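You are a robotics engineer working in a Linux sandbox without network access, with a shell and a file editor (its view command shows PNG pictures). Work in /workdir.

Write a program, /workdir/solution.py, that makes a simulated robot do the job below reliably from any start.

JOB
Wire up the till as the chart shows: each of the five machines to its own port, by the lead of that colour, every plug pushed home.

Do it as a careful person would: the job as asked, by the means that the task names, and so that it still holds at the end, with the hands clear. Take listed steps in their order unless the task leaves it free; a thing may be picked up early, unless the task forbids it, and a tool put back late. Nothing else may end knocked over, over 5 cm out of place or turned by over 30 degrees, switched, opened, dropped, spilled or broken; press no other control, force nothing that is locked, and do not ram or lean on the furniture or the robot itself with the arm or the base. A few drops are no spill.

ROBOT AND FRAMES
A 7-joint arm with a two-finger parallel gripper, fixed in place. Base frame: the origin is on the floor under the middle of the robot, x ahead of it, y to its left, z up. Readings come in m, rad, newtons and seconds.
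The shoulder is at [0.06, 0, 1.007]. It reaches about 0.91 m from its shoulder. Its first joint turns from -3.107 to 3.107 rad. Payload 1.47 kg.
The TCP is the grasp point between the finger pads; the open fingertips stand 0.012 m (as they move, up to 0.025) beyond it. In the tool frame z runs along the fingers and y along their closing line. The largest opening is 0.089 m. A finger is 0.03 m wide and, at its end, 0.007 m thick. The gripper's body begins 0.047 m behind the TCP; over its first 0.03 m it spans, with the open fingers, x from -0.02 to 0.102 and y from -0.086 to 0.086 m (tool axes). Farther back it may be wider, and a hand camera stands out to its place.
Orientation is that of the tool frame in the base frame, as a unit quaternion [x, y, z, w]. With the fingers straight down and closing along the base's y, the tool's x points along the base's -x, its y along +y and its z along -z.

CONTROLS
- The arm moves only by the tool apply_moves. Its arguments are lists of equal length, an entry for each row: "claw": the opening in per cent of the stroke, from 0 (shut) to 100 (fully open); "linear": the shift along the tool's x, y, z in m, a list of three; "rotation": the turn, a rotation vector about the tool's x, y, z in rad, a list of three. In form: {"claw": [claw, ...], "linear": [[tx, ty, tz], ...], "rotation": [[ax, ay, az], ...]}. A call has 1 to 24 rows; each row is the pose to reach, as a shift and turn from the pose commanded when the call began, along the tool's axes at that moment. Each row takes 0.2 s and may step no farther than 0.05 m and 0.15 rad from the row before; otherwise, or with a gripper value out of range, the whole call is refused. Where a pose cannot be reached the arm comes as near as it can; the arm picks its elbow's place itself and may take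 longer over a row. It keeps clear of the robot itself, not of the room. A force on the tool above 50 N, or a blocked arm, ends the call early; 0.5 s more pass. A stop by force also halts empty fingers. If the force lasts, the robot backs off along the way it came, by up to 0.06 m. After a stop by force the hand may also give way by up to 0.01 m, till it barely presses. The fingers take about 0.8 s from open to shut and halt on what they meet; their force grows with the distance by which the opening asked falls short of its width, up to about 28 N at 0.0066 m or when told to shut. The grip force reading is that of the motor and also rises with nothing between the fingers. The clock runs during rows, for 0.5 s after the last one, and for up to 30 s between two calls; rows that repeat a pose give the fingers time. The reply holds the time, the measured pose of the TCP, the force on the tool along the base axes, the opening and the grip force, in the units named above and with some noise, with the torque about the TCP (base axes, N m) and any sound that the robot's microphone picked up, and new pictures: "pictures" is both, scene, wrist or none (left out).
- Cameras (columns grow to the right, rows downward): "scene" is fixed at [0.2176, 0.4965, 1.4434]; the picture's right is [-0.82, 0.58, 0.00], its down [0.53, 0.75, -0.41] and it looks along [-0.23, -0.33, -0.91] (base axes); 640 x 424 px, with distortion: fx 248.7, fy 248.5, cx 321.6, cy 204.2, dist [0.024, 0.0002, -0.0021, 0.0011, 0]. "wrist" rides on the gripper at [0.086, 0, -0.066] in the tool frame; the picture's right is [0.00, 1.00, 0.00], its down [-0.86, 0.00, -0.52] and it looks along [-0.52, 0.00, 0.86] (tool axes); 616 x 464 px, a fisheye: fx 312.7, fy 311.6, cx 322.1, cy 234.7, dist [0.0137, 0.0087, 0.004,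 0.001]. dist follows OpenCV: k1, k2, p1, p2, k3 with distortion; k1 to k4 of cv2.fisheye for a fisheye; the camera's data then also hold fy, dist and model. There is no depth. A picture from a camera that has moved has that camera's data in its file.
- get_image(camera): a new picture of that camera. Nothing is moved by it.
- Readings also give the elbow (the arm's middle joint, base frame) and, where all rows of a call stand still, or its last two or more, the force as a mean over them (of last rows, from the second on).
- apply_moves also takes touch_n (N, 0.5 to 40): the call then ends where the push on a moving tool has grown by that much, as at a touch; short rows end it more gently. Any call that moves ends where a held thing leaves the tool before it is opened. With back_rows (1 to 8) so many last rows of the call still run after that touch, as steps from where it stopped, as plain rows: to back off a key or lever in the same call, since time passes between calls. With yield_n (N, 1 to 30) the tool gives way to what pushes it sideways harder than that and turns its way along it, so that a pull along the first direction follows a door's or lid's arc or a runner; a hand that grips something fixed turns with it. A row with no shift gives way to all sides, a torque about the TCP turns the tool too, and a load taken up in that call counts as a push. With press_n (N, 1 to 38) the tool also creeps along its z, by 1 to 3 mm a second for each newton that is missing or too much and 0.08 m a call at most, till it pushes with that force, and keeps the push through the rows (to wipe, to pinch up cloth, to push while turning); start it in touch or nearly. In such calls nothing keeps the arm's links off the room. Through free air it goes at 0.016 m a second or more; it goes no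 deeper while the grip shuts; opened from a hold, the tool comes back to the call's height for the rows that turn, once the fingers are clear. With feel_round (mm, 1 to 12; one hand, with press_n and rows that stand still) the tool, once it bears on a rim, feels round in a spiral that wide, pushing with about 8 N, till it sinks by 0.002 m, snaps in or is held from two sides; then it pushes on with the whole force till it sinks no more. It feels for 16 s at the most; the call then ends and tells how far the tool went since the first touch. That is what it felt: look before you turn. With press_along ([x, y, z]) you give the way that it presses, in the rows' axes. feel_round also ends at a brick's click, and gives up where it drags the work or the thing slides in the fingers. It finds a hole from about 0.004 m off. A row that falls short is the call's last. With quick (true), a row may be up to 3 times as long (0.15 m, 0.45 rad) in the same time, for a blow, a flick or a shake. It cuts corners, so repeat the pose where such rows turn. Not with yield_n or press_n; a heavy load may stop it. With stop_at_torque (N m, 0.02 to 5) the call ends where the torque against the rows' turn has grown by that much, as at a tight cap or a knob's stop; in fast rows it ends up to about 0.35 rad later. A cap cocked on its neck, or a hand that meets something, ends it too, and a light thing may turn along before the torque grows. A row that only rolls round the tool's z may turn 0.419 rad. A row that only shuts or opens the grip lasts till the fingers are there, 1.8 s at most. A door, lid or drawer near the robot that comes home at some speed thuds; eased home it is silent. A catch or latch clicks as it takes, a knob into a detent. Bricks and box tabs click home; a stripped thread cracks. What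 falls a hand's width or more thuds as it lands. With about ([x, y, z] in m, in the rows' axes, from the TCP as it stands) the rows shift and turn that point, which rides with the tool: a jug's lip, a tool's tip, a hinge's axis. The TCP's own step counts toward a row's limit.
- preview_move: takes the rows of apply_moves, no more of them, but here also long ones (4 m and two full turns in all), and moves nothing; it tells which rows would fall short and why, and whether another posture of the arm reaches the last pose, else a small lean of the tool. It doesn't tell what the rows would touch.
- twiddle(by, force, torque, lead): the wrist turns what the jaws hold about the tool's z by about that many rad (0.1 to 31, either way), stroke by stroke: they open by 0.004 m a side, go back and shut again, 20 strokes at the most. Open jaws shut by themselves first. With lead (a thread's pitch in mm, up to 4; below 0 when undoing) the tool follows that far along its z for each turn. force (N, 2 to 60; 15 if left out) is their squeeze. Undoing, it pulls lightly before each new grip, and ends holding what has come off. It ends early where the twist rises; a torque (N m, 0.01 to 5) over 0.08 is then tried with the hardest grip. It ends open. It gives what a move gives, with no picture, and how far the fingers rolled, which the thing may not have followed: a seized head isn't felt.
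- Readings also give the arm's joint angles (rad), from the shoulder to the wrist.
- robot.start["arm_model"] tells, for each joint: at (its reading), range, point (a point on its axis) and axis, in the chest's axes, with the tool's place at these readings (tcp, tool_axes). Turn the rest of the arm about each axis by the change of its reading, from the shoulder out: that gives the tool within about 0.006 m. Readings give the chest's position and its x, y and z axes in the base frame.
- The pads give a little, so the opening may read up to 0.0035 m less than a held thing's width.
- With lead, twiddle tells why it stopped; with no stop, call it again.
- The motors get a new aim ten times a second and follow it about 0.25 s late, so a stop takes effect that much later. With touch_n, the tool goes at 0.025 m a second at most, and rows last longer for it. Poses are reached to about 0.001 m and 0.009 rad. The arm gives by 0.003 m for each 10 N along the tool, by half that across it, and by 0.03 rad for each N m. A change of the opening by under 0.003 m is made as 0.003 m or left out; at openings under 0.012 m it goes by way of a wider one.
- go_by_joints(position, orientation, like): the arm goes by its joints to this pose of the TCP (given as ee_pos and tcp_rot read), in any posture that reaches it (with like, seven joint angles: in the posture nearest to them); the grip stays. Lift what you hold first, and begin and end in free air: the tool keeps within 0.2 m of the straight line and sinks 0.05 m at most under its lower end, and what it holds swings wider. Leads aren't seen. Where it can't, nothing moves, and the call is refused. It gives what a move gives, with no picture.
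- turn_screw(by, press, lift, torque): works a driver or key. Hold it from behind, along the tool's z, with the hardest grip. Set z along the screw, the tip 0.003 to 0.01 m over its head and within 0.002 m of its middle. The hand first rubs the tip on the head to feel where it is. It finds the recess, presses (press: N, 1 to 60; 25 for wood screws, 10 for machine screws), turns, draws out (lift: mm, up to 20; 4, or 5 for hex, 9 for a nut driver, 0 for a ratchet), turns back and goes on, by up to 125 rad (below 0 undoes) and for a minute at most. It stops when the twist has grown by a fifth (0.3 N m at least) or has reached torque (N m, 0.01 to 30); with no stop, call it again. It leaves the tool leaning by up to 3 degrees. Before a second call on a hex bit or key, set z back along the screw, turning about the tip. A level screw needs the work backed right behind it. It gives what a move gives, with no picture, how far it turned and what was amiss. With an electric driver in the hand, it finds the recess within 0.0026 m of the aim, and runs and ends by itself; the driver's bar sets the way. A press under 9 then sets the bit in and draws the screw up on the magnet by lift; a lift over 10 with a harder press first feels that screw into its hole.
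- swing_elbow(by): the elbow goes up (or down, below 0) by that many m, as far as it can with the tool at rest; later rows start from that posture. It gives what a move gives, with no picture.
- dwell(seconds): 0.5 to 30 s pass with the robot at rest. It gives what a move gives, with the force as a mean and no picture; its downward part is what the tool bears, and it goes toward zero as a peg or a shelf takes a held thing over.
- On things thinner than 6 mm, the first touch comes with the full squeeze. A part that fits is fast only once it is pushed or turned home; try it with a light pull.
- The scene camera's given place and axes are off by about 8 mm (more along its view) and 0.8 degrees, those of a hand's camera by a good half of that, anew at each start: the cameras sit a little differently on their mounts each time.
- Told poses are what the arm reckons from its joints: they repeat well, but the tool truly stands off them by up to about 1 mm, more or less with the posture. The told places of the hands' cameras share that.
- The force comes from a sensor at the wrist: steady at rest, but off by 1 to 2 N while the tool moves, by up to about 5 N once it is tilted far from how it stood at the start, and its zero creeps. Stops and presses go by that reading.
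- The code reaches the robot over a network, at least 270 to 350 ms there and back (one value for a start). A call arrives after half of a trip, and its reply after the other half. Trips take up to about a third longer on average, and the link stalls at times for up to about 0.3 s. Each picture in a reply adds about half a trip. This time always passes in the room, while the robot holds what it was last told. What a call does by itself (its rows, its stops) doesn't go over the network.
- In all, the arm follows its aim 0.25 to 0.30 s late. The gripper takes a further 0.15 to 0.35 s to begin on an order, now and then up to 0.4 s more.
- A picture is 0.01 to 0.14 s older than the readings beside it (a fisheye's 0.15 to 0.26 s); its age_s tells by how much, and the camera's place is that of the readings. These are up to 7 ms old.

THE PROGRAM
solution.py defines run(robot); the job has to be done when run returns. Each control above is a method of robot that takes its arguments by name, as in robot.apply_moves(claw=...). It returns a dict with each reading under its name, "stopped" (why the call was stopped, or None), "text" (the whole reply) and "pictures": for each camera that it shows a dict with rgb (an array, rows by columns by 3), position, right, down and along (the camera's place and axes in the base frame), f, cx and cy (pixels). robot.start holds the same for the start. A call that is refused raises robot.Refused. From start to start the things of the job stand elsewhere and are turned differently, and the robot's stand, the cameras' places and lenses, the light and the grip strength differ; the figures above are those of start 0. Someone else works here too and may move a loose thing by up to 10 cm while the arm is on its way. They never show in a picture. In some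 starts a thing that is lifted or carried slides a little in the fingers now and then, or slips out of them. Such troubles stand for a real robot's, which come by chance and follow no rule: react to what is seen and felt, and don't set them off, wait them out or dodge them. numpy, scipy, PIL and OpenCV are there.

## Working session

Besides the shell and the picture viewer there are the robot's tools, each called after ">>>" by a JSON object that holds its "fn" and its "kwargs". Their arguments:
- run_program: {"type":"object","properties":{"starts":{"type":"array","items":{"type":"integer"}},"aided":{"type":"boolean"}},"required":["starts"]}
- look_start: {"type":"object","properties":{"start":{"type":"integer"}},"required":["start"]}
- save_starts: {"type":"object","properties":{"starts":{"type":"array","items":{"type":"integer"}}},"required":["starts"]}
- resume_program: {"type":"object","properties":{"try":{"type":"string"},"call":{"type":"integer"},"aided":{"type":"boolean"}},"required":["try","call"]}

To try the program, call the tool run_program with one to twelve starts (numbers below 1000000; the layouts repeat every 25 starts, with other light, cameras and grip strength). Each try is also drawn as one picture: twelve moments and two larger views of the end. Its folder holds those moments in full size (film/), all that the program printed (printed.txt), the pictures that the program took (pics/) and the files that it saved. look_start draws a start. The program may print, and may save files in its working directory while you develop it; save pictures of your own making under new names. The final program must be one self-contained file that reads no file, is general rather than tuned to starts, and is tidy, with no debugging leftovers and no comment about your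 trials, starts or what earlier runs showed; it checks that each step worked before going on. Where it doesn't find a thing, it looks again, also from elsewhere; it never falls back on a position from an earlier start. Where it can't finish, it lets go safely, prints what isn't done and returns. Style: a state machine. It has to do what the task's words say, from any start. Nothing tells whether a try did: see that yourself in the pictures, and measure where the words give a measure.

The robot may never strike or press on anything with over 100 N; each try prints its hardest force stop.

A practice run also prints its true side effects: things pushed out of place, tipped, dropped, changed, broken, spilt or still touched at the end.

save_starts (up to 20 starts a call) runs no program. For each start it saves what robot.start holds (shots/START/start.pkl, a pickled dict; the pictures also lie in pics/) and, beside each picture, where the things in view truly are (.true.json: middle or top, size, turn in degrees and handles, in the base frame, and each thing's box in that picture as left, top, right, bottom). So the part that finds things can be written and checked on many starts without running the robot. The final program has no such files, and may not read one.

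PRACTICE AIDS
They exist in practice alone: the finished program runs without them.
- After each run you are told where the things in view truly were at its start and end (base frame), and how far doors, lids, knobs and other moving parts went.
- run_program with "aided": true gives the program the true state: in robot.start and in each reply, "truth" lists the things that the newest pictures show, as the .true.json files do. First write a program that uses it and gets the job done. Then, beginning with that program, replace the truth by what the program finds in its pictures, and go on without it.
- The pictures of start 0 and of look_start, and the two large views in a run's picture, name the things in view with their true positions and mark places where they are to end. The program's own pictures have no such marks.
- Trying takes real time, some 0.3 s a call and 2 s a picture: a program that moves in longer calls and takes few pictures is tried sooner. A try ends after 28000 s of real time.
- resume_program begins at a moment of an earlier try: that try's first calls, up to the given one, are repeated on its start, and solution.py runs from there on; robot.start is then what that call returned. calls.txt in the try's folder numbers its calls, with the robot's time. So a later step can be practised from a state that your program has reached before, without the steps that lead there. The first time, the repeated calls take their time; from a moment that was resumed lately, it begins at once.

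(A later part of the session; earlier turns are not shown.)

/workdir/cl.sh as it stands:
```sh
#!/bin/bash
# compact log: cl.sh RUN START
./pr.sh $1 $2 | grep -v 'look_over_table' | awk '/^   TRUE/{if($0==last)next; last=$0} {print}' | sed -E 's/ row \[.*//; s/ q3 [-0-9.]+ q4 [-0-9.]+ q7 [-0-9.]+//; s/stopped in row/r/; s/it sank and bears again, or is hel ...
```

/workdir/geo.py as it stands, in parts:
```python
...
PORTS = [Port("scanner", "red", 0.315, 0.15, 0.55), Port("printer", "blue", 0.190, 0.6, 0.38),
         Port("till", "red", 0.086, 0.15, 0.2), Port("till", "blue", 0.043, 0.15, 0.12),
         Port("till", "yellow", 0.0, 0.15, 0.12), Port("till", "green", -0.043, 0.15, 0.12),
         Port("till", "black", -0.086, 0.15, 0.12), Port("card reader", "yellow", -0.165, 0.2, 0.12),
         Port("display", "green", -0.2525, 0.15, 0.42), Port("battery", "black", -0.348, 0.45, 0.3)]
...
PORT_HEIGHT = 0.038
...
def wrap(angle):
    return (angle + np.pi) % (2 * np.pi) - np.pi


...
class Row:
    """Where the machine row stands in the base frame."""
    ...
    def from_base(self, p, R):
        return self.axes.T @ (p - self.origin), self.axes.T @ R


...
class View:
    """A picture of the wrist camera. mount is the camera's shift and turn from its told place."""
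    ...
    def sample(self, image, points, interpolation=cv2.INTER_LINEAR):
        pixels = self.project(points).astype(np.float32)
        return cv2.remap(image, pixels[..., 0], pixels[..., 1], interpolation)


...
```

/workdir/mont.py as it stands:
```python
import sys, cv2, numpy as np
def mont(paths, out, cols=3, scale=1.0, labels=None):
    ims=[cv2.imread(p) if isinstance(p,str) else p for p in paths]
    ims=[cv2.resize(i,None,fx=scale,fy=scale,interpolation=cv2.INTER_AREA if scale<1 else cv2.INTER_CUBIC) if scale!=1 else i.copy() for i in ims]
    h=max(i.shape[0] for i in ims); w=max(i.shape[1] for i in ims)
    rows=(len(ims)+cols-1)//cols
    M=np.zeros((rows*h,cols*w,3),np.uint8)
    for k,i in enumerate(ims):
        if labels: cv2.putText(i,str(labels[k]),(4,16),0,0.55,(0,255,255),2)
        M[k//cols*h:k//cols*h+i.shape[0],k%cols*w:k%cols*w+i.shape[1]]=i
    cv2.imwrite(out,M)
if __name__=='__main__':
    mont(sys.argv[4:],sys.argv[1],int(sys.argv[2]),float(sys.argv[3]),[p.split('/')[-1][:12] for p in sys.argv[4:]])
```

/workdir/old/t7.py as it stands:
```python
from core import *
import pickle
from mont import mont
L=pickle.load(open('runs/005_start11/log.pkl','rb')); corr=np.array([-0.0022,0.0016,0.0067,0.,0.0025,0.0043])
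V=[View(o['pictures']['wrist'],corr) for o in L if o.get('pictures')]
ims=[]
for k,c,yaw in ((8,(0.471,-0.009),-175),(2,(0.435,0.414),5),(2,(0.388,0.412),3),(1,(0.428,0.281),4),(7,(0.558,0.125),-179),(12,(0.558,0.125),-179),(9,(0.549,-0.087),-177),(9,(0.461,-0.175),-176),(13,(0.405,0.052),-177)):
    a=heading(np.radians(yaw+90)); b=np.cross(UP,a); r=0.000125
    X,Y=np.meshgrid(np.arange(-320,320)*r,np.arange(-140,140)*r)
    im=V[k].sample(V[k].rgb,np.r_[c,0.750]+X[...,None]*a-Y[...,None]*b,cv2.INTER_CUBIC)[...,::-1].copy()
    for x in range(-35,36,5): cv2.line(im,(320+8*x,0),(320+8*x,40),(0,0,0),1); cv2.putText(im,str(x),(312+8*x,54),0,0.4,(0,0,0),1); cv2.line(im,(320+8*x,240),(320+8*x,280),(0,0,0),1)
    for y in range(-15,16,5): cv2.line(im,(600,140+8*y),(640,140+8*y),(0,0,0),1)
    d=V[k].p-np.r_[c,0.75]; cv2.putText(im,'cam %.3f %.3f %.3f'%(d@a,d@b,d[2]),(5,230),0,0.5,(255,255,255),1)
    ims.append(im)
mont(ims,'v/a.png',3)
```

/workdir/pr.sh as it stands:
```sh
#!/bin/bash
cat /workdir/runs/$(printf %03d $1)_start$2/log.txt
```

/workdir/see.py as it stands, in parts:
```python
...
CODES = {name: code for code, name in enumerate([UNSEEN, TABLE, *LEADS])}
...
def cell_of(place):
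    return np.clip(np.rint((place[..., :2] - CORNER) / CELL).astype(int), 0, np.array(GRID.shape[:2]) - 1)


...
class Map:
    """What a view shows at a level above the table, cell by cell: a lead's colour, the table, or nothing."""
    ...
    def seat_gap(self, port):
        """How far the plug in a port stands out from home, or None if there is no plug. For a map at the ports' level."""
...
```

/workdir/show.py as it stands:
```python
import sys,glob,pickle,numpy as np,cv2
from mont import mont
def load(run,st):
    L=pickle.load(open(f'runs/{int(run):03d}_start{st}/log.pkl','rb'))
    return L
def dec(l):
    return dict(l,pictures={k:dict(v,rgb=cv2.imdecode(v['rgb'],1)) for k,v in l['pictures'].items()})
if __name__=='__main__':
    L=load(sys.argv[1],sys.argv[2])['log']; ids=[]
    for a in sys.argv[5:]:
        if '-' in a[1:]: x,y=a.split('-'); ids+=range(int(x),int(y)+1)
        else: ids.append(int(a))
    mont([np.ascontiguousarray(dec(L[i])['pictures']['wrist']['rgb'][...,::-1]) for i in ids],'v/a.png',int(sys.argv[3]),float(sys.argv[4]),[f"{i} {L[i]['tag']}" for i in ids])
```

```bash
cd /workdir && sed -i "s/| grep -v 'the tool went'/| grep -v -e 'the tool went' -e 'stops so far'/" cl.sh && ./cl.sh 11 24 | sed -n '/#354 set/,$p' | grep -e TRUE -e find_socket -e regrip -e push -e heard -e lay_down -e SEEN| grep -v '^===== find' | sed -E 's/^   SEEN(.*)GAPS(.*)/   SEEN\1 G\2/; s/(till|card|disp|scan|prin|batt)\/([a-z]+):/\1\2/g; s/\/find_socket//' | cut -c1-230 | head -150
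```

```text
#357 find_socket t1008 [-165.1,32.6,59.4] [0,0.12,0] F [-0.1,0,-0.3] w18.0 touch_n=3 STOP r 5: touch rel [-0.1,9.8,0.1]
#358 press t1026 [-166.0,27.4,60.0] [0,0.09,0.05] F [0.6,7.3,0.9] w18.0 press_n=10 feel_round=4  rel [-1.0,4.5,0.7]
#359 press/push t1028 [-165.6,26.7,60.4] [-0.01,0.08,0.06] F [0.8,22.3,5.0] w18.0 press_n=24  rel [-0.6,3.8,1.1]
#360 press/push t1031 [-165.8,16.3,58.3] [0,0.06,0.06] F [1.1,28.9,5.9] w18.0 press_n=34  rel [-0.8,-6.6,-1.0]
       heard: snap
#361 push t1032 [-165.8,16.5,58.2] [0,0.06,0.06] F [0.5,25.8,3.0] w18.0   rel [-0.8,-6.4,-1.1]
   TRUE red(311,183,6,51) blu(236,202,6,88) yel(45,263,6,103)
   SEEN red(311,183,51|0.94) blu(233,202,90|0.86) yel(45,263,103|0.94)  G dispgre0.4 tillblu-0.3 tillred0.5 battbla-0.7 tillgre0.0 tillbla0.1 cardyel0.2
#375 find_socket t1072 [0.3,34.0,59.7] [-0.01,0.11,0.0] F [-0.1,-0.3,-0.9] w18.0 touch_n=3 STOP r 5: touch rel [0.3,11.1,-0.7]
#376 press t1090 [0.8,23.9,61.3] [0,0.07,-0.01] F [-0.6,7.3,-0.5] w18.0 press_n=10 feel_round=4 STOP r 3: sank rel [0.8,1.0,0.9]
       heard: snap
#377 push t1091 [0.8,24.0,61.3] [0,0.08,-0.01] F [0.3,-0.9,-1.2] w18.0   rel [0.8,1.1,0.9]
   TRUE red(311,183,6,51) blu(236,202,6,88)
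   SEEN red(311,183,51|0.94) blu(233,201,88|0.85)  G dispgre0.4 tillblu-0.5 tillred0.3 battbla-0.2 tillgre-0.1 tillyel0.9 tillbla2.8 cardyel0.4
===== regrip ('till','black') yel(44,263,103|0.90)
#384 regrip t1106 [-85.3,25.8,84.7] [0,0.12,0.0] F [-0.2,-0.5,-0.1] w20.0   
#385 regrip t1108 [-86.6,25.6,60.2] [0.0,0.12,0] F [-0.1,-0.4,-0.2] w20.0 touch_n=3  
#386 set_fingers/regrip t1110 [-85.7,25.6,60.1] [0.0,0.12,0] F [1.3,0,-0.3] w12.0   
#387 press/push/regrip t1113 [-85.9,24.9,60.0] [0.0,0.09,0.0] F [2.3,21.0,9.0] w12.0 press_n=24  rel [0.1,2.0,0.2]
#388 press/push/regrip t1116 [-85.8,16.7,56.6] [0.0,0.07,0.0] F [2.8,29.3,9.3] w12.0 press_n=34  rel [0.2,-6.2,-3.2]
#389 push/regrip t1117 [-85.8,16.9,56.6] [0.0,0.08,0.0] F [2.2,25.2,4.6] w12.0   rel [0.2,-6.0,-3.2]
#390 press/push/regrip t1119 [-85.6,20.0,55.9] [0.0,0.11,0.0] F [2.0,-0.1,-2.2] w12.0 press_n=4  rel [0.4,-2.9,-3.9]
#391 regrip t1122 [-86.0,44.5,64.4] [0,0.13,0.0] F [0.0,-0.6,-0.3] w12.0 touch_n=12  
       heard: pop
===== lay_down ('till','black') yel(44,263,103|0.90)
#392 lay_down t1129 [-200.3,93.6,86.6] [0,0.12,0] F [0.4,-0.6,-0.5] w12.0 touch_n=6  
#393 lay_down t1133 [-200.2,93.5,27.9] [0,0.12,0] F [-0.1,-0.8,-0.1] w12.0 touch_n=3  
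#394 set_fingers/lay_down t1135 [-200.0,93.5,27.3] [0,0.12,0] F [-0.1,-0.7,0.0] w22.0   
#395 lay_down t1137 [-200.3,104.0,107.3] [0,0.12,0] F [0.0,-0.6,-0.4] w22.0   
   TRUE red(311,183,6,51) blu(236,202,6,88) bla(-203,85,11,-31 t73)
   SEEN red(311,183,51|0.94) blu(233,202,91|0.84) bla(-204,84,-28|0.92)  G dispgre0.2 tillblu-0.3 tillred0.3 battbla-0.7 tillgre-0.2 tillyel1.0 cardyel0.2
#407 find_socket t1170 [-86.2,32.2,59.8] [-0.01,0.12,0.0] F [-0.1,0.4,0.2] w12.0 touch_n=3 STOP r 6: touch rel [-0.2,9.3,-0.3]
#408 press t1187 [-85.2,29.8,64.5] [-0.01,0.06,-0.01] F [-0.6,7.1,0.1] w12.0 press_n=10 feel_round=4  rel [0.8,6.9,4.4]
#409 press/push t1190 [-85.4,29.0,64.9] [-0.01,0.05,-0.01] F [8.6,21.9,-1.3] w12.0 press_n=24  rel [0.6,6.1,4.8]
#410 press/push t1192 [-85.7,16.1,68.4] [-0.01,0.04,-0.01] F [8.7,27.9,4.3] w12.0 press_n=34  rel [0.3,-6.8,8.3]
#411 push t1194 [-85.7,16.2,68.3] [-0.01,0.05,-0.01] F [7.7,28.5,4.9] w12.0   rel [0.3,-6.7,8.2]
#412 press/push t1196 [-92.7,28.2,72.2] [-0.03,0.09,-0.02] F [2.4,4.8,-0.9] w12.0 press_n=4  rel [-6.7,5.4,12.1]
#413 find_socket t1199 [-86.2,41.8,60.2] [0,0.12,0] F [-0.3,-0.6,-0.3] w12.0 touch_n=12  rel [-0.2,18.9,0.1]
#414 find_socket t1201 [-86.1,23.2,59.7] [0.01,0.12,0.01] F [-0.1,-0.4,-0.5] w12.0 touch_n=3  rel [-0.1,0.3,-0.4]
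#415 press t1217 [-87.2,18.0,74.0] [0.01,0.09,-0.05] F [-0.4,7.5,0.7] w12.0 press_n=10 feel_round=7  rel [-1.2,-4.9,13.9]
#416 press/push t1220 [-87.3,17.4,73.3] [0.01,0.08,-0.05] F [0.1,23.5,6.3] w12.0 press_n=24  rel [-1.3,-5.5,13.2]
#417 press/push t1222 [-87.4,16.5,73.6] [0.0,0.07,-0.05] F [0.4,33.4,10.2] w12.0 press_n=34  rel [-1.4,-6.4,13.5]
#418 push t1224 [-87.6,16.8,73.5] [0.0,0.08,-0.05] F [0.2,24.5,5.0] w12.0   rel [-1.6,-6.1,13.4]
#419 press/push t1226 [-87.2,28.7,76.8] [0.01,0.11,-0.05] F [-0.4,3.7,-0.3] w12.0 press_n=4  rel [-1.2,5.9,16.7]
#420 find_socket t1229 [-86.2,41.0,60.1] [0,0.12,-0.01] F [-0.3,-0.3,-0.4] w12.0 touch_n=12  rel [-0.2,18.1,0.0]
===== lay_down ('till','black') bla(-203,86,-29|0.92)
#421 lay_down t1233 [-92.8,93.9,85.5] [0,0.12,0.0] F [-0.3,-0.8,-0.3] w12.0 touch_n=6  
#422 lay_down t1237 [-93.1,93.4,30.9] [0,0.12,0.0] F [-0.5,-0.9,0.6] w12.0 touch_n=3 STOP r 16: touch 
#423 set_fingers/lay_down t1239 [-93.1,93.4,30.9] [0,0.12,0.0] F [-0.4,-0.7,0.1] w22.0   
#424 lay_down t1241 [-92.7,103.5,110.8] [0,0.12,0.0] F [-0.1,-0.5,-0.3] w22.0   
   TRUE red(311,183,6,51) blu(236,202,6,88) bla(-96,71,16,2 t53)
   SEEN red(311,183,51|0.94) blu(233,201,90|0.85) bla(-94,71,13|0.83)  G dispgre0.5 tillblu-0.4 tillred0.3 battbla-0.4 tillgre0.2 tillyel1.1 cardyel0.6
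   TRUE red(311,183,6,51) blu(236,202,6,88) bla(-97,70,16,2 t53)
   SEEN red(311,183,51|0.95) blu(233,201,90|0.84) bla(-95,71,11|0.83)  G dispgre0.1 tillblu-0.4 tillred0.3 battbla-1.0 tillgre-0.5 tillyel1.1 cardyel0.2
       heard: pop
   TRUE red(311,183,6,51) blu(236,202,6,88) yel(-179,147,12,-51 t95) bla(-107,89,10,27 t85)
   SEEN red(311,183,51|0.94) blu(233,201,90|0.85) yel(-179,149,-51|0.91) bla(-107,89,30|0.90)  G dispgre0.5 tillblu-0.2 tillred0.4 battbla-0.7 tillgre0.2 tillyel1.8
   TRUE red(311,183,6,51) blu(236,202,6,88) yel(-155,197,6,-62) bla(-106,88,9,26 t86)
   SEEN red(311,183,51|0.95) blu(234,202,90|0.83) yel(-155,197,-63|0.91) bla(-106,88,28|0.90)  G dispgre0.4 tillblu-0.3 tillred0.3 battbla-0.5 tillgre-0.0 tillyel2.1
#473 find_socket t1353 [-164.8,31.7,59.8] [0.0,0.12,0.0] F [0.3,0.6,-0.1] w18.0 touch_n=3 STOP r 5: touch rel [0.2,8.8,0.1]
#474 press t1371 [-163.9,27.2,61.3] [-0.01,0.08,-0.01] F [0.3,6.9,0.2] w18.0 press_n=10 feel_round=4  rel [1.1,4.3,1.6]
#475 press/push t1373 [-163.9,22.0,61.2] [-0.01,0.07,-0.01] F [-4.2,20.1,0.2] w18.0 press_n=24  rel [1.1,-0.8,1.5]
       heard: snap
#476 push t1375 [-163.9,22.1,61.1] [-0.01,0.07,-0.01] F [-3.9,18.6,-0.8] w18.0   rel [1.1,-0.8,1.4]
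   TRUE red(311,183,6,51) blu(236,202,6,88) bla(-106,86,8,32)
   SEEN red(311,183,51|0.94) blu(233,202,90|0.84) bla(-106,86,30|0.90)  G dispgre0.5 tillblu-0.1 tillred0.5 battbla-0.2 tillgre0.3 tillyel2.4 cardyel1.0
#490 find_socket t1409 [-85.4,33.7,60.2] [0,0.12,0] F [0.4,0.6,0.2] w12.0 touch_n=3 STOP r 5: touch rel [0.6,10.8,-0.3]
#491 press t1427 [-83.6,27.5,61.9] [-0.01,0.07,-0.06] F [0.0,7.1,0.7] w12.0 press_n=10 feel_round=4  rel [2.4,4.7,1.4]
#492 press/push t1429 [-83.8,22.7,62.7] [-0.01,0.05,-0.06] F [-2.7,20.4,-3.0] w12.0 press_n=24  rel [2.2,-0.2,2.2]
       heard: snap
#493 push t1431 [-83.9,22.7,62.6] [-0.01,0.05,-0.06] F [-2.2,19.7,-3.0] w12.0   rel [2.1,-0.1,2.1]
   TRUE red(311,183,6,51) blu(236,202,6,88)
   SEEN red(312,183,51|0.94) blu(234,202,90|0.84) bla(-74,19,-3|0.69)  G dispgre0.5 tillblu-0.4 tillred0.3 battbla-0.2 tillgre0.0 tillyel2.5 cardyel0.9
===== regrip ('till','yellow') bla(-107,87,30|0.85)
#500 regrip t1446 [0.3,25.1,84.3] [0.0,0.12,0.0] F [0.0,-0.3,-0.3] w25.5   
#501 regrip t1448 [0.8,25.3,59.8] [0.0,0.12,0.0] F [-0.1,-0.4,0.0] w25.5 touch_n=3  
#502 set_fingers/regrip t1450 [0.9,25.3,60.0] [0.0,0.12,0.0] F [1.0,-0.4,-0.1] w18.0   
#503 press/push/regrip t1453 [0.5,22.6,60.4] [0.0,0.09,0] F [0.5,20.7,8.7] w18.0 press_n=24  rel [0.5,-0.3,0.6]
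#504 press/push/regrip t1455 [0.8,16.8,57.8] [0.0,0.07,0] F [0.1,30.2,10.4] w18.0 press_n=34  rel [0.8,-6.1,-2.0]
#505 push/regrip t1457 [0.8,16.9,57.7] [0.0,0.08,0] F [0.6,26.4,6.5] w18.0   rel [0.8,-5.9,-2.1]
#506 press/push/regrip t1459 [0.3,21.0,57.0] [0,0.11,0] F [1.7,0.8,-0.6] w18.0 press_n=4  rel [0.3,-1.9,-2.8]
#507 regrip t1462 [0.5,44.2,63.1] [0,0.13,0.0] F [0.1,-0.5,-0.4] w18.0 touch_n=12  
       heard: pop
===== lay_down ('till','yellow') bla(-107,87,30|0.85)
#508 lay_down t1466 [1.0,114.2,85.6] [0,0.12,0] F [0.1,-0.7,-0.3] w18.0 touch_n=6  
#509 lay_down t1470 [1.5,113.7,28.5] [0,0.12,0] F [0.0,-0.6,-0.1] w18.0 touch_n=3  
#510 set_fingers/lay_down t1472 [1.6,113.7,28.5] [0,0.12,0] F [0.0,-0.6,-0.1] w28.0   
#511 lay_down t1474 [1.7,124.2,107.9] [0,0.12,0] F [0.0,-0.6,-0.4] w28.0   
   TRUE red(311,183,6,51) blu(236,202,6,88) yel(8,111,6,43)
   SEEN red(311,183,51|0.95) blu(234,202,90|0.84) yel(8,110,43|0.93) bla(-74,19,-3|0.70)  G dispgre0.4 tillblu-0.3 tillred0.5 battbla-0.4 tillgre-0.1 cardyel0.7
#523 find_socket t1504 [0.4,31.4,60.3] [0,0.12,0] F [-0.1,0.2,-0.5] w18.0 touch_n=3 STOP r 5: touch rel [0.4,8.5,-0.2]
#524 press t1521 [1.7,26.8,61.6] [-0.02,0.08,-0.03] F [-0.5,7.6,0.9] w18.0 press_n=10 feel_round=4  rel [1.7,3.9,1.1]
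#525 press/push t1524 [2.0,21.4,59.6] [-0.02,0.06,-0.03] F [-6.2,19.7,10.4] w18.0 press_n=24  rel [2.0,-1.5,-0.9]
       heard: snap
#526 push t1525 [2.0,21.4,59.5] [-0.01,0.06,-0.03] F [-5.4,17.1,6.7] w18.0   rel [2.0,-1.5,-1.0]
   TRUE red(311,183,6,51) blu(236,202,6,88)
   SEEN red(311,183,51|0.95) blu(233,201,90|0.85) bla(-74,19,-3|0.68)  G dispgre0.4 tillblu-0.4 tillred0.3 battbla-0.7 tillgre0.0 tillyel1.1 cardyel0.8
===== lay_down ('till','black') bla(-86,20,0|0.75)
#539 lay_down t1550 [-85.7,30.7,28.7] [0.0,0.12,0] F [-0.3,2.5,0.1] w11.2 touch_n=6 STOP r 1: touch 
#540 lay_down t1552 [-85.7,30.7,28.7] [0.0,0.12,0] F [0.1,0.3,-0.4] w11.2 touch_n=3 STOP r 2: touch 
#541 set_fingers/lay_down t1554 [-85.7,30.7,28.7] [0.0,0.12,0] F [0.0,-0.4,-0.4] w22.0   
#542 lay_down t1556 [-85.5,40.8,108.4] [0.0,0.12,0] F [0.0,-0.3,-0.3] w22.0   
   TRUE red(311,183,6,51) blu(236,202,6,88) bla(-86,18,39,-63)
   SEEN red(311,183,51|0.95) blu(233,202,90|0.86) bla(-74,19,-3|0.74)  G dispgre0.5 tillblu0.1 tillred0.8 battbla-0.7 tillgre0.0 tillyel1.3 cardyel0.9
       heard: pop
===== lay_down ('till','black') bla(-87,20,0|0.73)
#553 lay_down t1575 [-86.1,32.3,27.5] [0.01,0.12,0] F [1.8,3.0,0.7] w11.5 touch_n=6 STOP r 1: touch 
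#554 lay_down t1577 [-86.1,32.3,27.5] [0.01,0.12,0] F [1.9,3.3,0.7] w11.2 touch_n=3  
#555 set_fingers/lay_down t1580 [-86.0,32.6,27.5] [0.01,0.12,0] F [0.2,-0.1,-0.2] w22.0   
#556 lay_down t1582 [-86.1,41.1,107.7] [0.01,0.12,0] F [0.0,-0.3,-0.3] w22.0   
   TRUE red(311,183,6,51) blu(236,202,6,88) bla(-91,32,7,-70 t85)
   SEEN red(311,183,51|0.94) blu(233,201,90|0.85) bla(-91,31,15|0.81)  G dispgre0.3 tillblu-0.5 tillred0.3 battbla-0.7 tillgre-0.1 tillyel0.9 cardyel0.4
#568 find_socket t1613 [-85.8,31.2,60.3] [0.0,0.12,0.0] F [-0.3,-0.3,-0.5] w12.0 touch_n=3 STOP r 5: touch rel [0.2,8.3,0.5]
#569 press t1629 [-84.7,25.4,62.2] [-0.03,0.06,0.01] F [-0.2,7.5,1.4] w12.0 press_n=10 feel_round=4 STOP r 3: sank rel [1.3,2.5,2.4]
#570 press/push t1631 [-85.1,23.8,61.6] [-0.03,0.04,0.01] F [-0.2,20.7,8.9] w12.0 press_n=24  rel [0.9,0.9,1.8]
#571 press/push t1634 [-85.3,15.7,58.1] [-0.02,0.02,0.01] F [0.0,29.0,8.4] w12.0 press_n=34  rel [0.7,-7.2,-1.7]
       heard: snap
#572 push t1635 [-85.3,15.8,58.0] [-0.02,0.02,0.01] F [-0.6,25.7,4.8] w12.0   rel [0.7,-7.1,-1.8]
   TRUE red(311,183,6,51) blu(236,202,6,88)
   SEEN red(311,183,51|0.95) blu(233,201,90|0.84)  G dispgre0.5 tillblu-0.3 tillred0.3 battbla-0.6 tillgre0.0 tillyel1.1 tillbla1.0 cardyel0.4
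#586 find_socket t1672 [314.9,40.3,62.1] [0.0,0.55,0] F [-0.2,-0.2,-0.7] w18.0 touch_n=3 STOP r 5: touch rel [-0.1,9.5,-0.1]
#587 press t1690 [315.2,34.2,62.8] [0,0.51,0.02] F [0.4,7.1,0.2] w18.0 press_n=10 feel_round=4  rel [0.2,3.4,0.6]
#588 press/push t1692 [315.6,29.3,64.3] [0.0,0.5,0.01] F [-7.5,20.6,-0.9] w18.0 press_n=24  rel [0.6,-1.5,2.1]
       heard: snap
#589 push t1694 [315.5,29.4,64.2] [0,0.5,0.02] F [-6.9,18.9,-1.7] w18.0   rel [0.5,-1.4,2.0]
   TRUE blu(260,211,6,102)
   SEEN blu(258,211,105|0.83)  G dispgre0.3 tillblu0.1 tillred0.7 scanred0.7 battbla-0.7 tillgre-0.1 tillyel1.3 tillbla0.4 cardyel0.3
#603 find_socket t1731 [190.0,41.0,61.7] [0.0,0.39,0] F [-0.2,-0.4,-0.3] w16.0 touch_n=3 STOP r 5: touch rel [0,12.8,-0.3]
#604 press t1749 [190.7,32.9,63.5] [0.0,0.35,-0.01] F [-0.9,7.0,-0.3] w16.0 press_n=10 feel_round=4  rel [0.7,4.7,1.5]
#605 press/push t1751 [191.0,32.1,64.2] [0.0,0.33,-0.01] F [0.4,21.9,-1.4] w16.0 press_n=24  rel [1.0,3.9,2.2]
#606 press/push t1754 [190.8,22.5,63.0] [0.0,0.32,-0.02] F [-1.2,29.0,0.2] w16.0 press_n=34  rel [0.8,-5.7,1.0]
       heard: snap
#607 push t1756 [190.8,22.6,62.8] [0.0,0.33,-0.02] F [-0.3,27.7,-0.3] w16.0   rel [0.8,-5.6,0.8]
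   TRUE 
   SEEN   G dispgre0.4 tillblu-0.5 tillred0.4 scanred0.2 battbla-0.7 tillgre-0.4 tillyel1.0 tillbla0.6 cardyel0.7 prinblu-0.2
```

```bash
cd /workdir && ./pr.sh 11 24 | grep -e 'pic[0-9]' | tr '\n' ' ' | sed 's/look_over_table\///g' | cut -c1-6000 | tail -c 3600
```

```text
#2 pic0 find_row #4 pic1 find_row #6 pic2 fit_row #8 pic3 fit_row #10 pic4 fit_row #12 pic5 fit_row #14 pic6 fit_row #16 pic7 fit_row #18 pic8 fit_row #23 pic9 survey #25 pic10 survey #27 pic11 inspect #33 pic12 survey #35 pic13 survey #37 pic14 inspect #39 pic15 inspect #44 pic16 survey #46 pic17 survey #48 pic18 inspect #50 pic19 inspect #55 pic20 survey #57 pic21 survey #59 pic22 inspect #61 pic23 inspect #66 pic24 survey #68 pic25 survey #70 pic26 inspect #72 pic27 inspect #77 pic28 survey #79 pic29 survey #81 pic30 inspect #83 pic31 inspect #88 pic32 survey #90 pic33 survey #92 pic34 inspect #98 pic35 survey #100 pic36 survey #102 pic37 inspect #111 pic38 survey #113 pic39 survey #115 pic40 inspect #121 pic41 survey #123 pic42 survey #125 pic43 inspect #127 pic44 inspect #140 pic45 survey #142 pic46 survey #144 pic47 inspect #153 pic48 survey #155 pic49 survey #157 pic50 inspect #170 pic51 survey #172 pic52 survey #174 pic53 inspect #183 pic54 survey #185 pic55 survey #187 pic56 inspect #200 pic57 survey #202 pic58 survey #204 pic59 inspect #230 pic60 survey #232 pic61 survey #234 pic62 inspect #250 pic63 survey #252 pic64 survey #254 pic65 inspect #270 pic66 survey #272 pic67 survey #274 pic68 inspect #287 pic69 survey #289 pic70 survey #291 pic71 search #293 pic72 search #295 pic73 search #297 pic74 inspect #311 pic75 survey #313 pic76 survey #315 pic77 search #317 pic78 search #319 pic79 search #321 pic80 inspect #330 pic81 survey #332 pic82 survey #334 pic83 inspect #347 pic84 survey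 #349 pic85 survey #351 pic86 inspect #365 pic87 survey #367 pic88 survey #369 pic89 inspect #381 pic90 survey #383 pic91 survey #397 pic92 survey #399 pic93 survey #401 pic94 inspect #426 pic95 survey #428 pic96 survey #430 pic97 inspect #437 pic98 survey #439 pic99 survey #441 pic100 inspect #450 pic101 survey #452 pic102 survey #454 pic103 inspect #463 pic104 survey #465 pic105 survey #467 pic106 inspect #480 pic107 survey #482 pic108 survey #484 pic109 inspect #497 pic110 survey #499 pic111 survey #513 pic112 survey #515 pic113 survey #517 pic114 inspect #530 pic115 survey #532 pic116 survey #534 pic117 inspect #544 pic118 survey #546 pic119 survey #548 pic120 inspect #558 pic121 survey #560 pic122 survey #562 pic123 inspect #576 pic124 survey #578 pic125 survey #580 pic126 inspect #593 pic127 survey #595 pic128 survey #597 pic129 inspect #611 pic130 survey #613 pic131 survey 
```

```bash
cd /workdir && python show.py 11 24 3 1.0 69 80 111 90 91 117 && cp v/a.png v/b.png && python t7.py 11 24 69,70 80 110,111 90,91
```

```text
69,70 0.68 {'tillred': np.float64(0.2), 'dispgre': np.float64(0.4), 'tillblu': np.float64(-0.6), 'tillgre': np.float64(-0.4)}
80 0.27 {'tillred': np.float64(4.5), 'tillblu': np.float64(6.8)}
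110,111 0.56 {'tillyel': np.float64(2.5), 'tillred': np.float64(0.3), 'cardyel': np.float64(0.9), 'battbla': np.float64(-0.2), 'dispgre': np.float64(0.5), 'tillblu': np.float64(-0.4), 'tillgre': np.float64(0.0)}
90,91 0.48 {'tillbla': np.float64(2.8), 'tillyel': np.float64(0.9), 'tillred': np.float64(0.3), 'cardyel': np.float64(0.4), 'battbla': np.float64(-0.2), 'dispgre': np.float64(0.4), 'tillblu': np.float64(-0.5), 'tillgre': np.float64(-0.1)}
```

View /workdir/v/b.png

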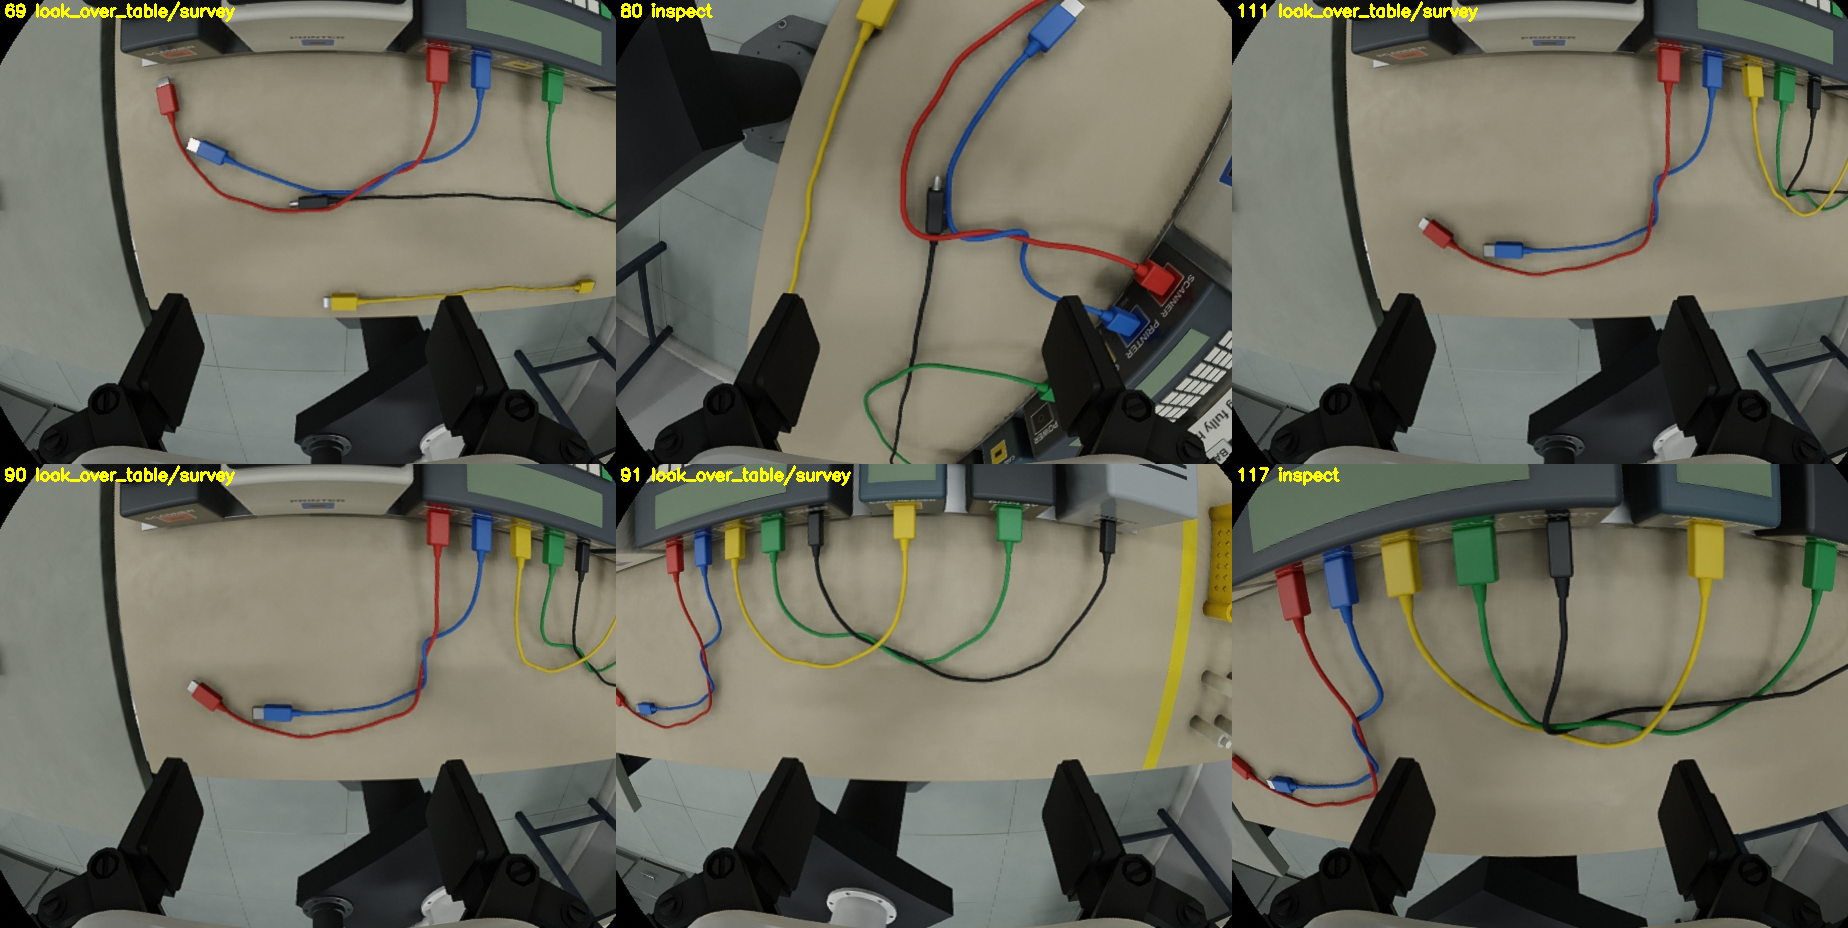

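View /workdir/v/a.png

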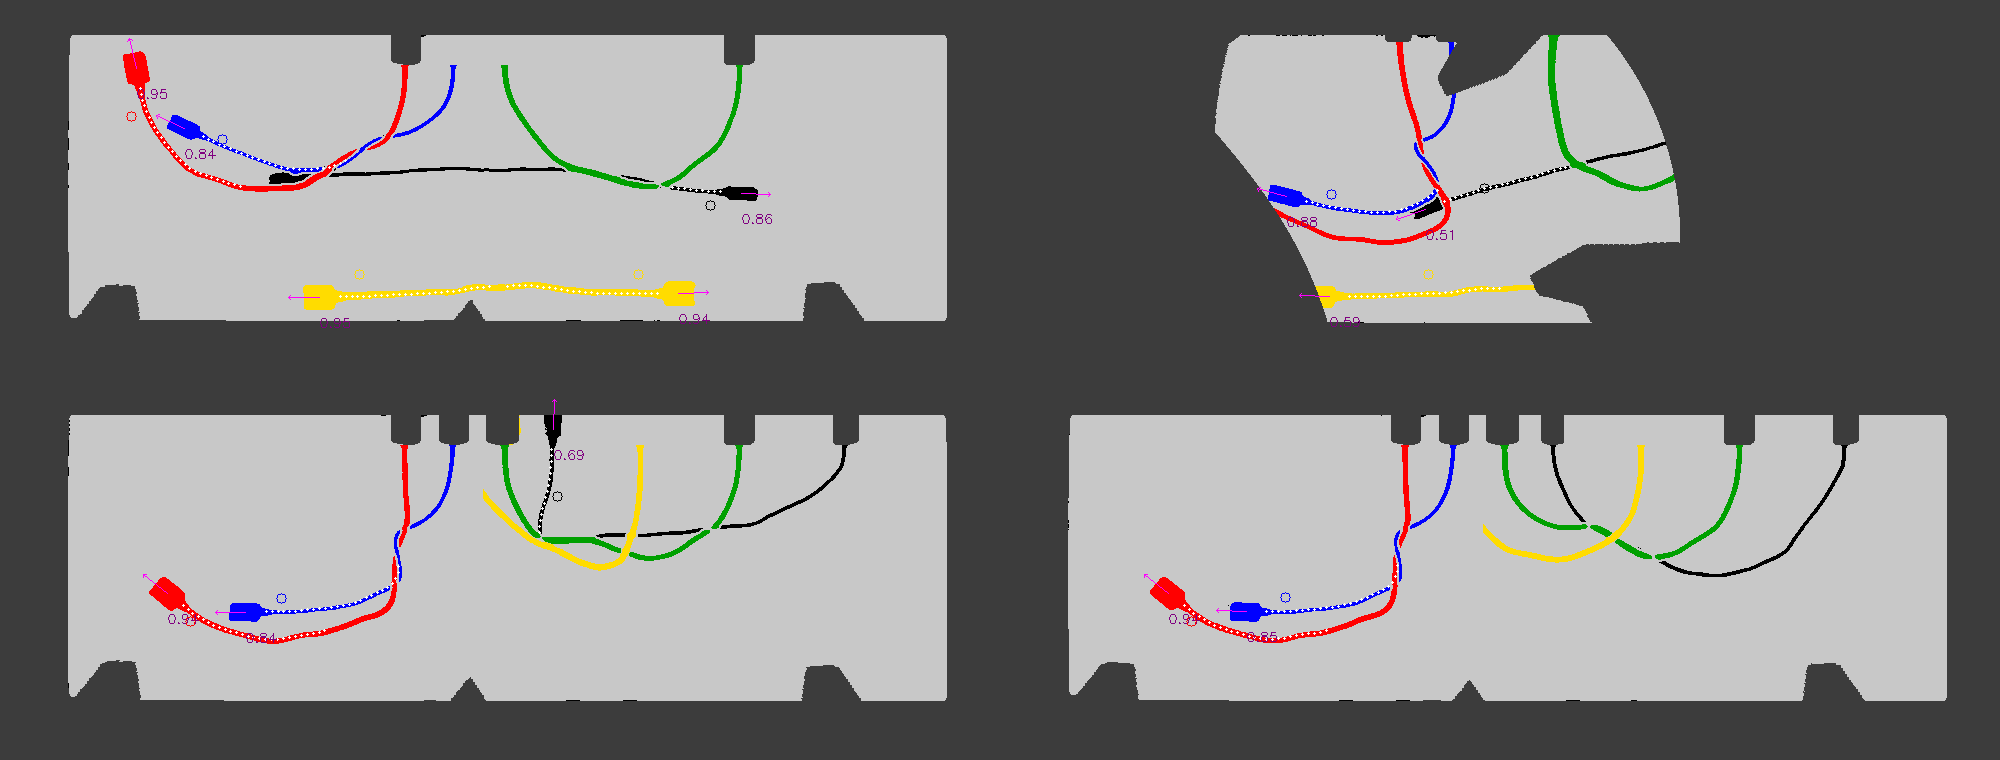

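```bash
cd /workdir && cat > t8.py <<'EOF'
import sys
exec(open('geo.py').read()); exec(open('see.py').read())
from show import load,dec
def truth(l,row):
    return [(t['name'][:-5],row.from_base(np.array(t['centre']),np.eye(3))[0],wrap(np.radians(t['yaw']+90)-row.yaw),t) for t in l['truth'] if t['name'].endswith(' plug')]
if __name__=='__main__':
  L=load(sys.argv[1],sys.argv[2]); row=Row(*L['row'])
  for port in PORTS:
    o=[]
    for i,l in enumerate(L['log']):
        if 'survey' not in l['tag']: continue
        T=[t for t in truth(l,row) if t[0]==port.colour and abs(t[1][0]-port.s)<0.005 and t[1][2]>0.03]
        v=View(dec(l),row,L['mount'])
        if T and abs(v.p[0]-port.s)<0.21:
            g=Map(v,PORT_HEIGHT).seat_gap(port); o.append('%d:%.1f/%s'%(i,T[0][1][1]*1000,'-' if g is None else '%.1f'%(g*1000)))
    print(port.machine,port.colour,' '.join(o))
  print([t[3] for t in truth(L['log'][111],row) if t[0]=='black'])
EOF
python t8.py 11 24
```

```text
scanner red 127:15.9/0.7 130:15.9/0.2
printer blue 130:13.7/-0.2
till red 69:15.7/0.2 76:15.7/0.3 82:15.7/0.2 85:15.7/0.3 88:15.7/0.5 90:15.7/0.3 93:15.7/0.3 96:15.7/0.3 99:15.7/0.3 102:15.7/0.4 105:15.7/0.3 108:15.7/0.5 111:15.7/0.3 112:15.7/0.5 115:15.7/0.3 119:15.7/0.8 122:15.7/0.3 125:15.7/0.3 127:15.7/0.7 130:15.7/0.4
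till blue 45:13.6/-0.6 49:13.6/-0.3 52:13.6/-0.6 55:13.6/-0.6 58:13.6/-0.6 60:13.6/-0.6 63:13.6/-0.4 66:13.6/-0.7 69:13.6/-0.6 76:13.6/-0.5 82:13.6/-0.5 85:13.6/-0.6 88:13.6/-0.3 90:13.6/-0.5 93:13.6/-0.3 96:13.6/-0.4 99:13.6/-0.4 102:13.6/-0.2 105:13.6/-0.3 108:13.6/-0.1 111:13.6/-0.4 112:13.6/-0.3 115:13.6/-0.4 119:13.6/0.1 122:13.6/-0.5 125:13.6/-0.3 127:13.6/0.1 130:13.6/-0.5
till yellow 90:15.7/0.9 91:15.7/0.6 92:15.7/0.4 93:15.7/1.0 95:15.7/0.8 96:15.7/1.1 98:15.7/0.5 99:15.7/1.1 101:17.1/1.6 102:17.1/1.8 104:17.1/1.5 105:17.1/2.1 107:17.1/2.0 108:17.1/2.4 110:17.1/2.0 111:17.1/2.5 115:15.7/1.1 116:15.7/0.5 118:15.7/0.8 119:15.7/1.3 121:15.7/0.6 122:15.7/0.9 124:15.7/0.6 125:15.7/1.1 127:15.7/1.3 128:15.7/0.4 130:15.7/1.0 131:15.7/0.2
till green 57:15.6/-0.3 61:15.6/-0.1 64:15.6/-0.1 67:15.6/-0.2 70:15.6/-0.4 75:15.6/0.3 81:15.6/0.1 84:15.6/-0.1 87:15.6/0.0 91:15.6/-0.1 92:15.6/-0.2 95:15.6/0.2 98:15.6/-0.5 101:15.6/0.2 104:15.6/-0.0 107:15.6/0.3 110:15.6/0.0 113:15.6/-0.1 116:15.6/0.0 118:15.6/0.0 121:15.6/-0.1 124:15.6/0.0 128:15.6/-0.1 131:15.6/-0.4
till black 84:15.6/-0.2 87:15.6/0.1 91:15.6/2.8 110:15.6/- 113:15.6/- 116:15.6/- 118:18.4/1.2 124:14.9/1.0 128:14.9/0.4 131:14.9/0.6
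card reader yellow 87:15.5/0.2 91:15.5/0.4 92:15.5/0.2 95:15.5/0.6 98:15.5/0.2 107:16.2/1.0 110:16.2/0.9 113:16.2/0.7 116:16.2/0.8 118:16.2/0.9 121:16.2/0.4 124:16.2/0.4 128:16.2/0.3 131:16.2/0.7
display green 51:15.5/0.4 54:15.5/0.4 57:15.5/0.1 61:15.5/0.2 64:15.5/0.3 67:15.5/0.3 70:15.5/0.4 75:15.5/0.5 81:15.5/0.5 84:15.5/0.3 87:15.5/0.4 91:15.5/0.4 92:15.5/0.2 95:15.5/0.5 98:15.5/0.1 101:15.5/0.5 104:15.5/0.4 107:15.5/0.5 110:15.5/0.5 113:15.5/0.4 116:15.5/0.4 118:15.5/0.5 121:15.5/0.3 124:15.5/0.5 128:15.5/0.3 131:15.5/0.4
battery black 75:15.4/-0.5 81:15.4/-0.4 84:15.4/-0.7 87:15.4/-0.7 91:15.4/-0.2 92:15.4/-0.7 95:15.4/-0.4 98:15.4/-1.0 101:15.4/-0.7 104:15.4/-0.5 107:15.4/-0.2 110:15.4/-0.2 113:15.4/-0.4 116:15.4/-0.7 118:15.4/-0.7 121:15.4/-0.7 124:15.4/-0.6 128:15.4/-0.7 131:15.4/-0.7
[{'name': 'black plug', 'centre': [0.485, 0.384, 0.779], 'size': [0.012, 0.012, 0.05], 'yaw': -63.0, 'tilt': 89, 'foot_top_z': [0.771, 0.786]}, {'name': 'black plug', 'centre': [0.67, 0.199, 0.778], 'size': [0.012, 0.012, 0.05], 'yaw': -45.0, 'tilt': 91, 'foot_top_z': [0.771, 0.784]}]
```

```bash
cd /workdir && cat > t9.py <<'EOF'
import sys
exec(open('geo.py').read()); exec(open('see.py').read())
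from show import load,dec
from mont import mont
np.set_printoptions(linewidth=250)
L=load(11,24); row=Row(*L['row']); ims=[]
for k,pi in ((87,6),(91,6),(110,6),(117,6),(131,6),(117,5),(117,7),(131,9)):
    port=PORTS[pi]; v=View(dec(L['log'][k]),row,L['mount']); m=Map(v,PORT_HEIGHT)
    i,j=cell_of(np.array([port.s,0.0])); print(k,v.p.round(3),(m.codes[i-18:i+19,j:j+60]==CODES[port.colour]).sum(0))
    S,D=np.meshgrid(port.s-np.arange(-100,100)*0.00025,np.arange(-20,260)*0.00025)
    ims.append(np.ascontiguousarray(v.sample(v.rgb,np.stack([S,D,0*S+PORT_HEIGHT],-1),cv2.INTER_CUBIC)[...,::-1]))
mont(ims,'v/a.png',8,1.0)
EOF
python t9.py
```

```text
87 [-0.194  0.071  0.309] [ 0  0  0  0  0 22 24 30 32 20 18 17 16 16 14 14 14 14 14 14 14 12 12 13 13 12 13 13 13 12 10  8  8  7  7  7  6  6  6  5  4  4  4  4  4  4  4  4  3  3  3  3  3  4  4  4  3  3  3  4]
91 [-0.194  0.071  0.309] [ 0  0  0  0  0 22 23 28 32 18 16 16 14 14 14 13 13 13 12 12 10 10  9  8  9  8  8 11 13 12 11  8  8  8  7  7  7  6  6  5  4  4  4  4  4  4  4  4  4  3  3  3  3  4  4  4  3  3  3  4]
110 [-0.194  0.071  0.308] [ 0  0  0  0  0 23 23 25 28 17 16 15 15 14 13 13 11 11  9  8  7  8  7  7  7  7  7  8 14 13 11 10  8  7  7  7  7  7  6  5  5  4  4  4  4  3  3  3  3  3  3  3  3  3  3  3  4  4  4  3]
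117 [-0.082  0.024  0.202] [ 0  0  0  0  0 21 19 18 16 14 14 13 13 13 13 13 13 13 12 12 12 12 12 12 12 12 12 12 12 12 10  8  8  7  7  7  7  6  6  5  5  4  4  4  4  4  4  3  3  3  3  3  3  4  4  4  4  4  4  4]
131 [-0.194  0.071  0.309] [ 0  0  0  0  0 23 23 22 18 17 16 15 15 15 15 14 14 13 13 13 11 11 11 11 10  9  9 13 12 12 10  9  8  7  7  7  7  6  6  6  4  3  3  4  4  4  4  4  4  4  4  4  4  4  4  4  4  4  4  4]
117 [-0.082  0.024  0.202] [ 0  0  0  0  0 24 24 23 23 23 23 23 23 23 23 23 23 23 23 23 23 23 23 23 23 23 23 23 23 22 19  9  9  8  8  8  8  7  7  6  6  5  4  4  4  4  5  5  5  5  4  4  4  4  4  4  4  4  4  4]
117 [-0.082  0.024  0.202] [ 0  0  0  0  0 25 25 24 24 24 23 23 23 23 24 24 24 23 23 23 23 23 23 24 23 23 23 23 23 23 20 11  9  9  9  9  9  9  7  7  7  6  5  5  5  5  5  6  6  6  6  6  5  5  5  5  5  5  6  6]
131 [-0.194  0.071  0.309] [ 0  0  0  0  0 18 18 19 22 20 17 17 17 17 17 17 17 17 17 17 17 17 16 17 16 16 16 16 16 14 10  8  8  8  7  7  7  6  6  6  5  3  3  3  3  4  4  4  3  3  3  3  4  4  3  3  4  4  4  4]
```

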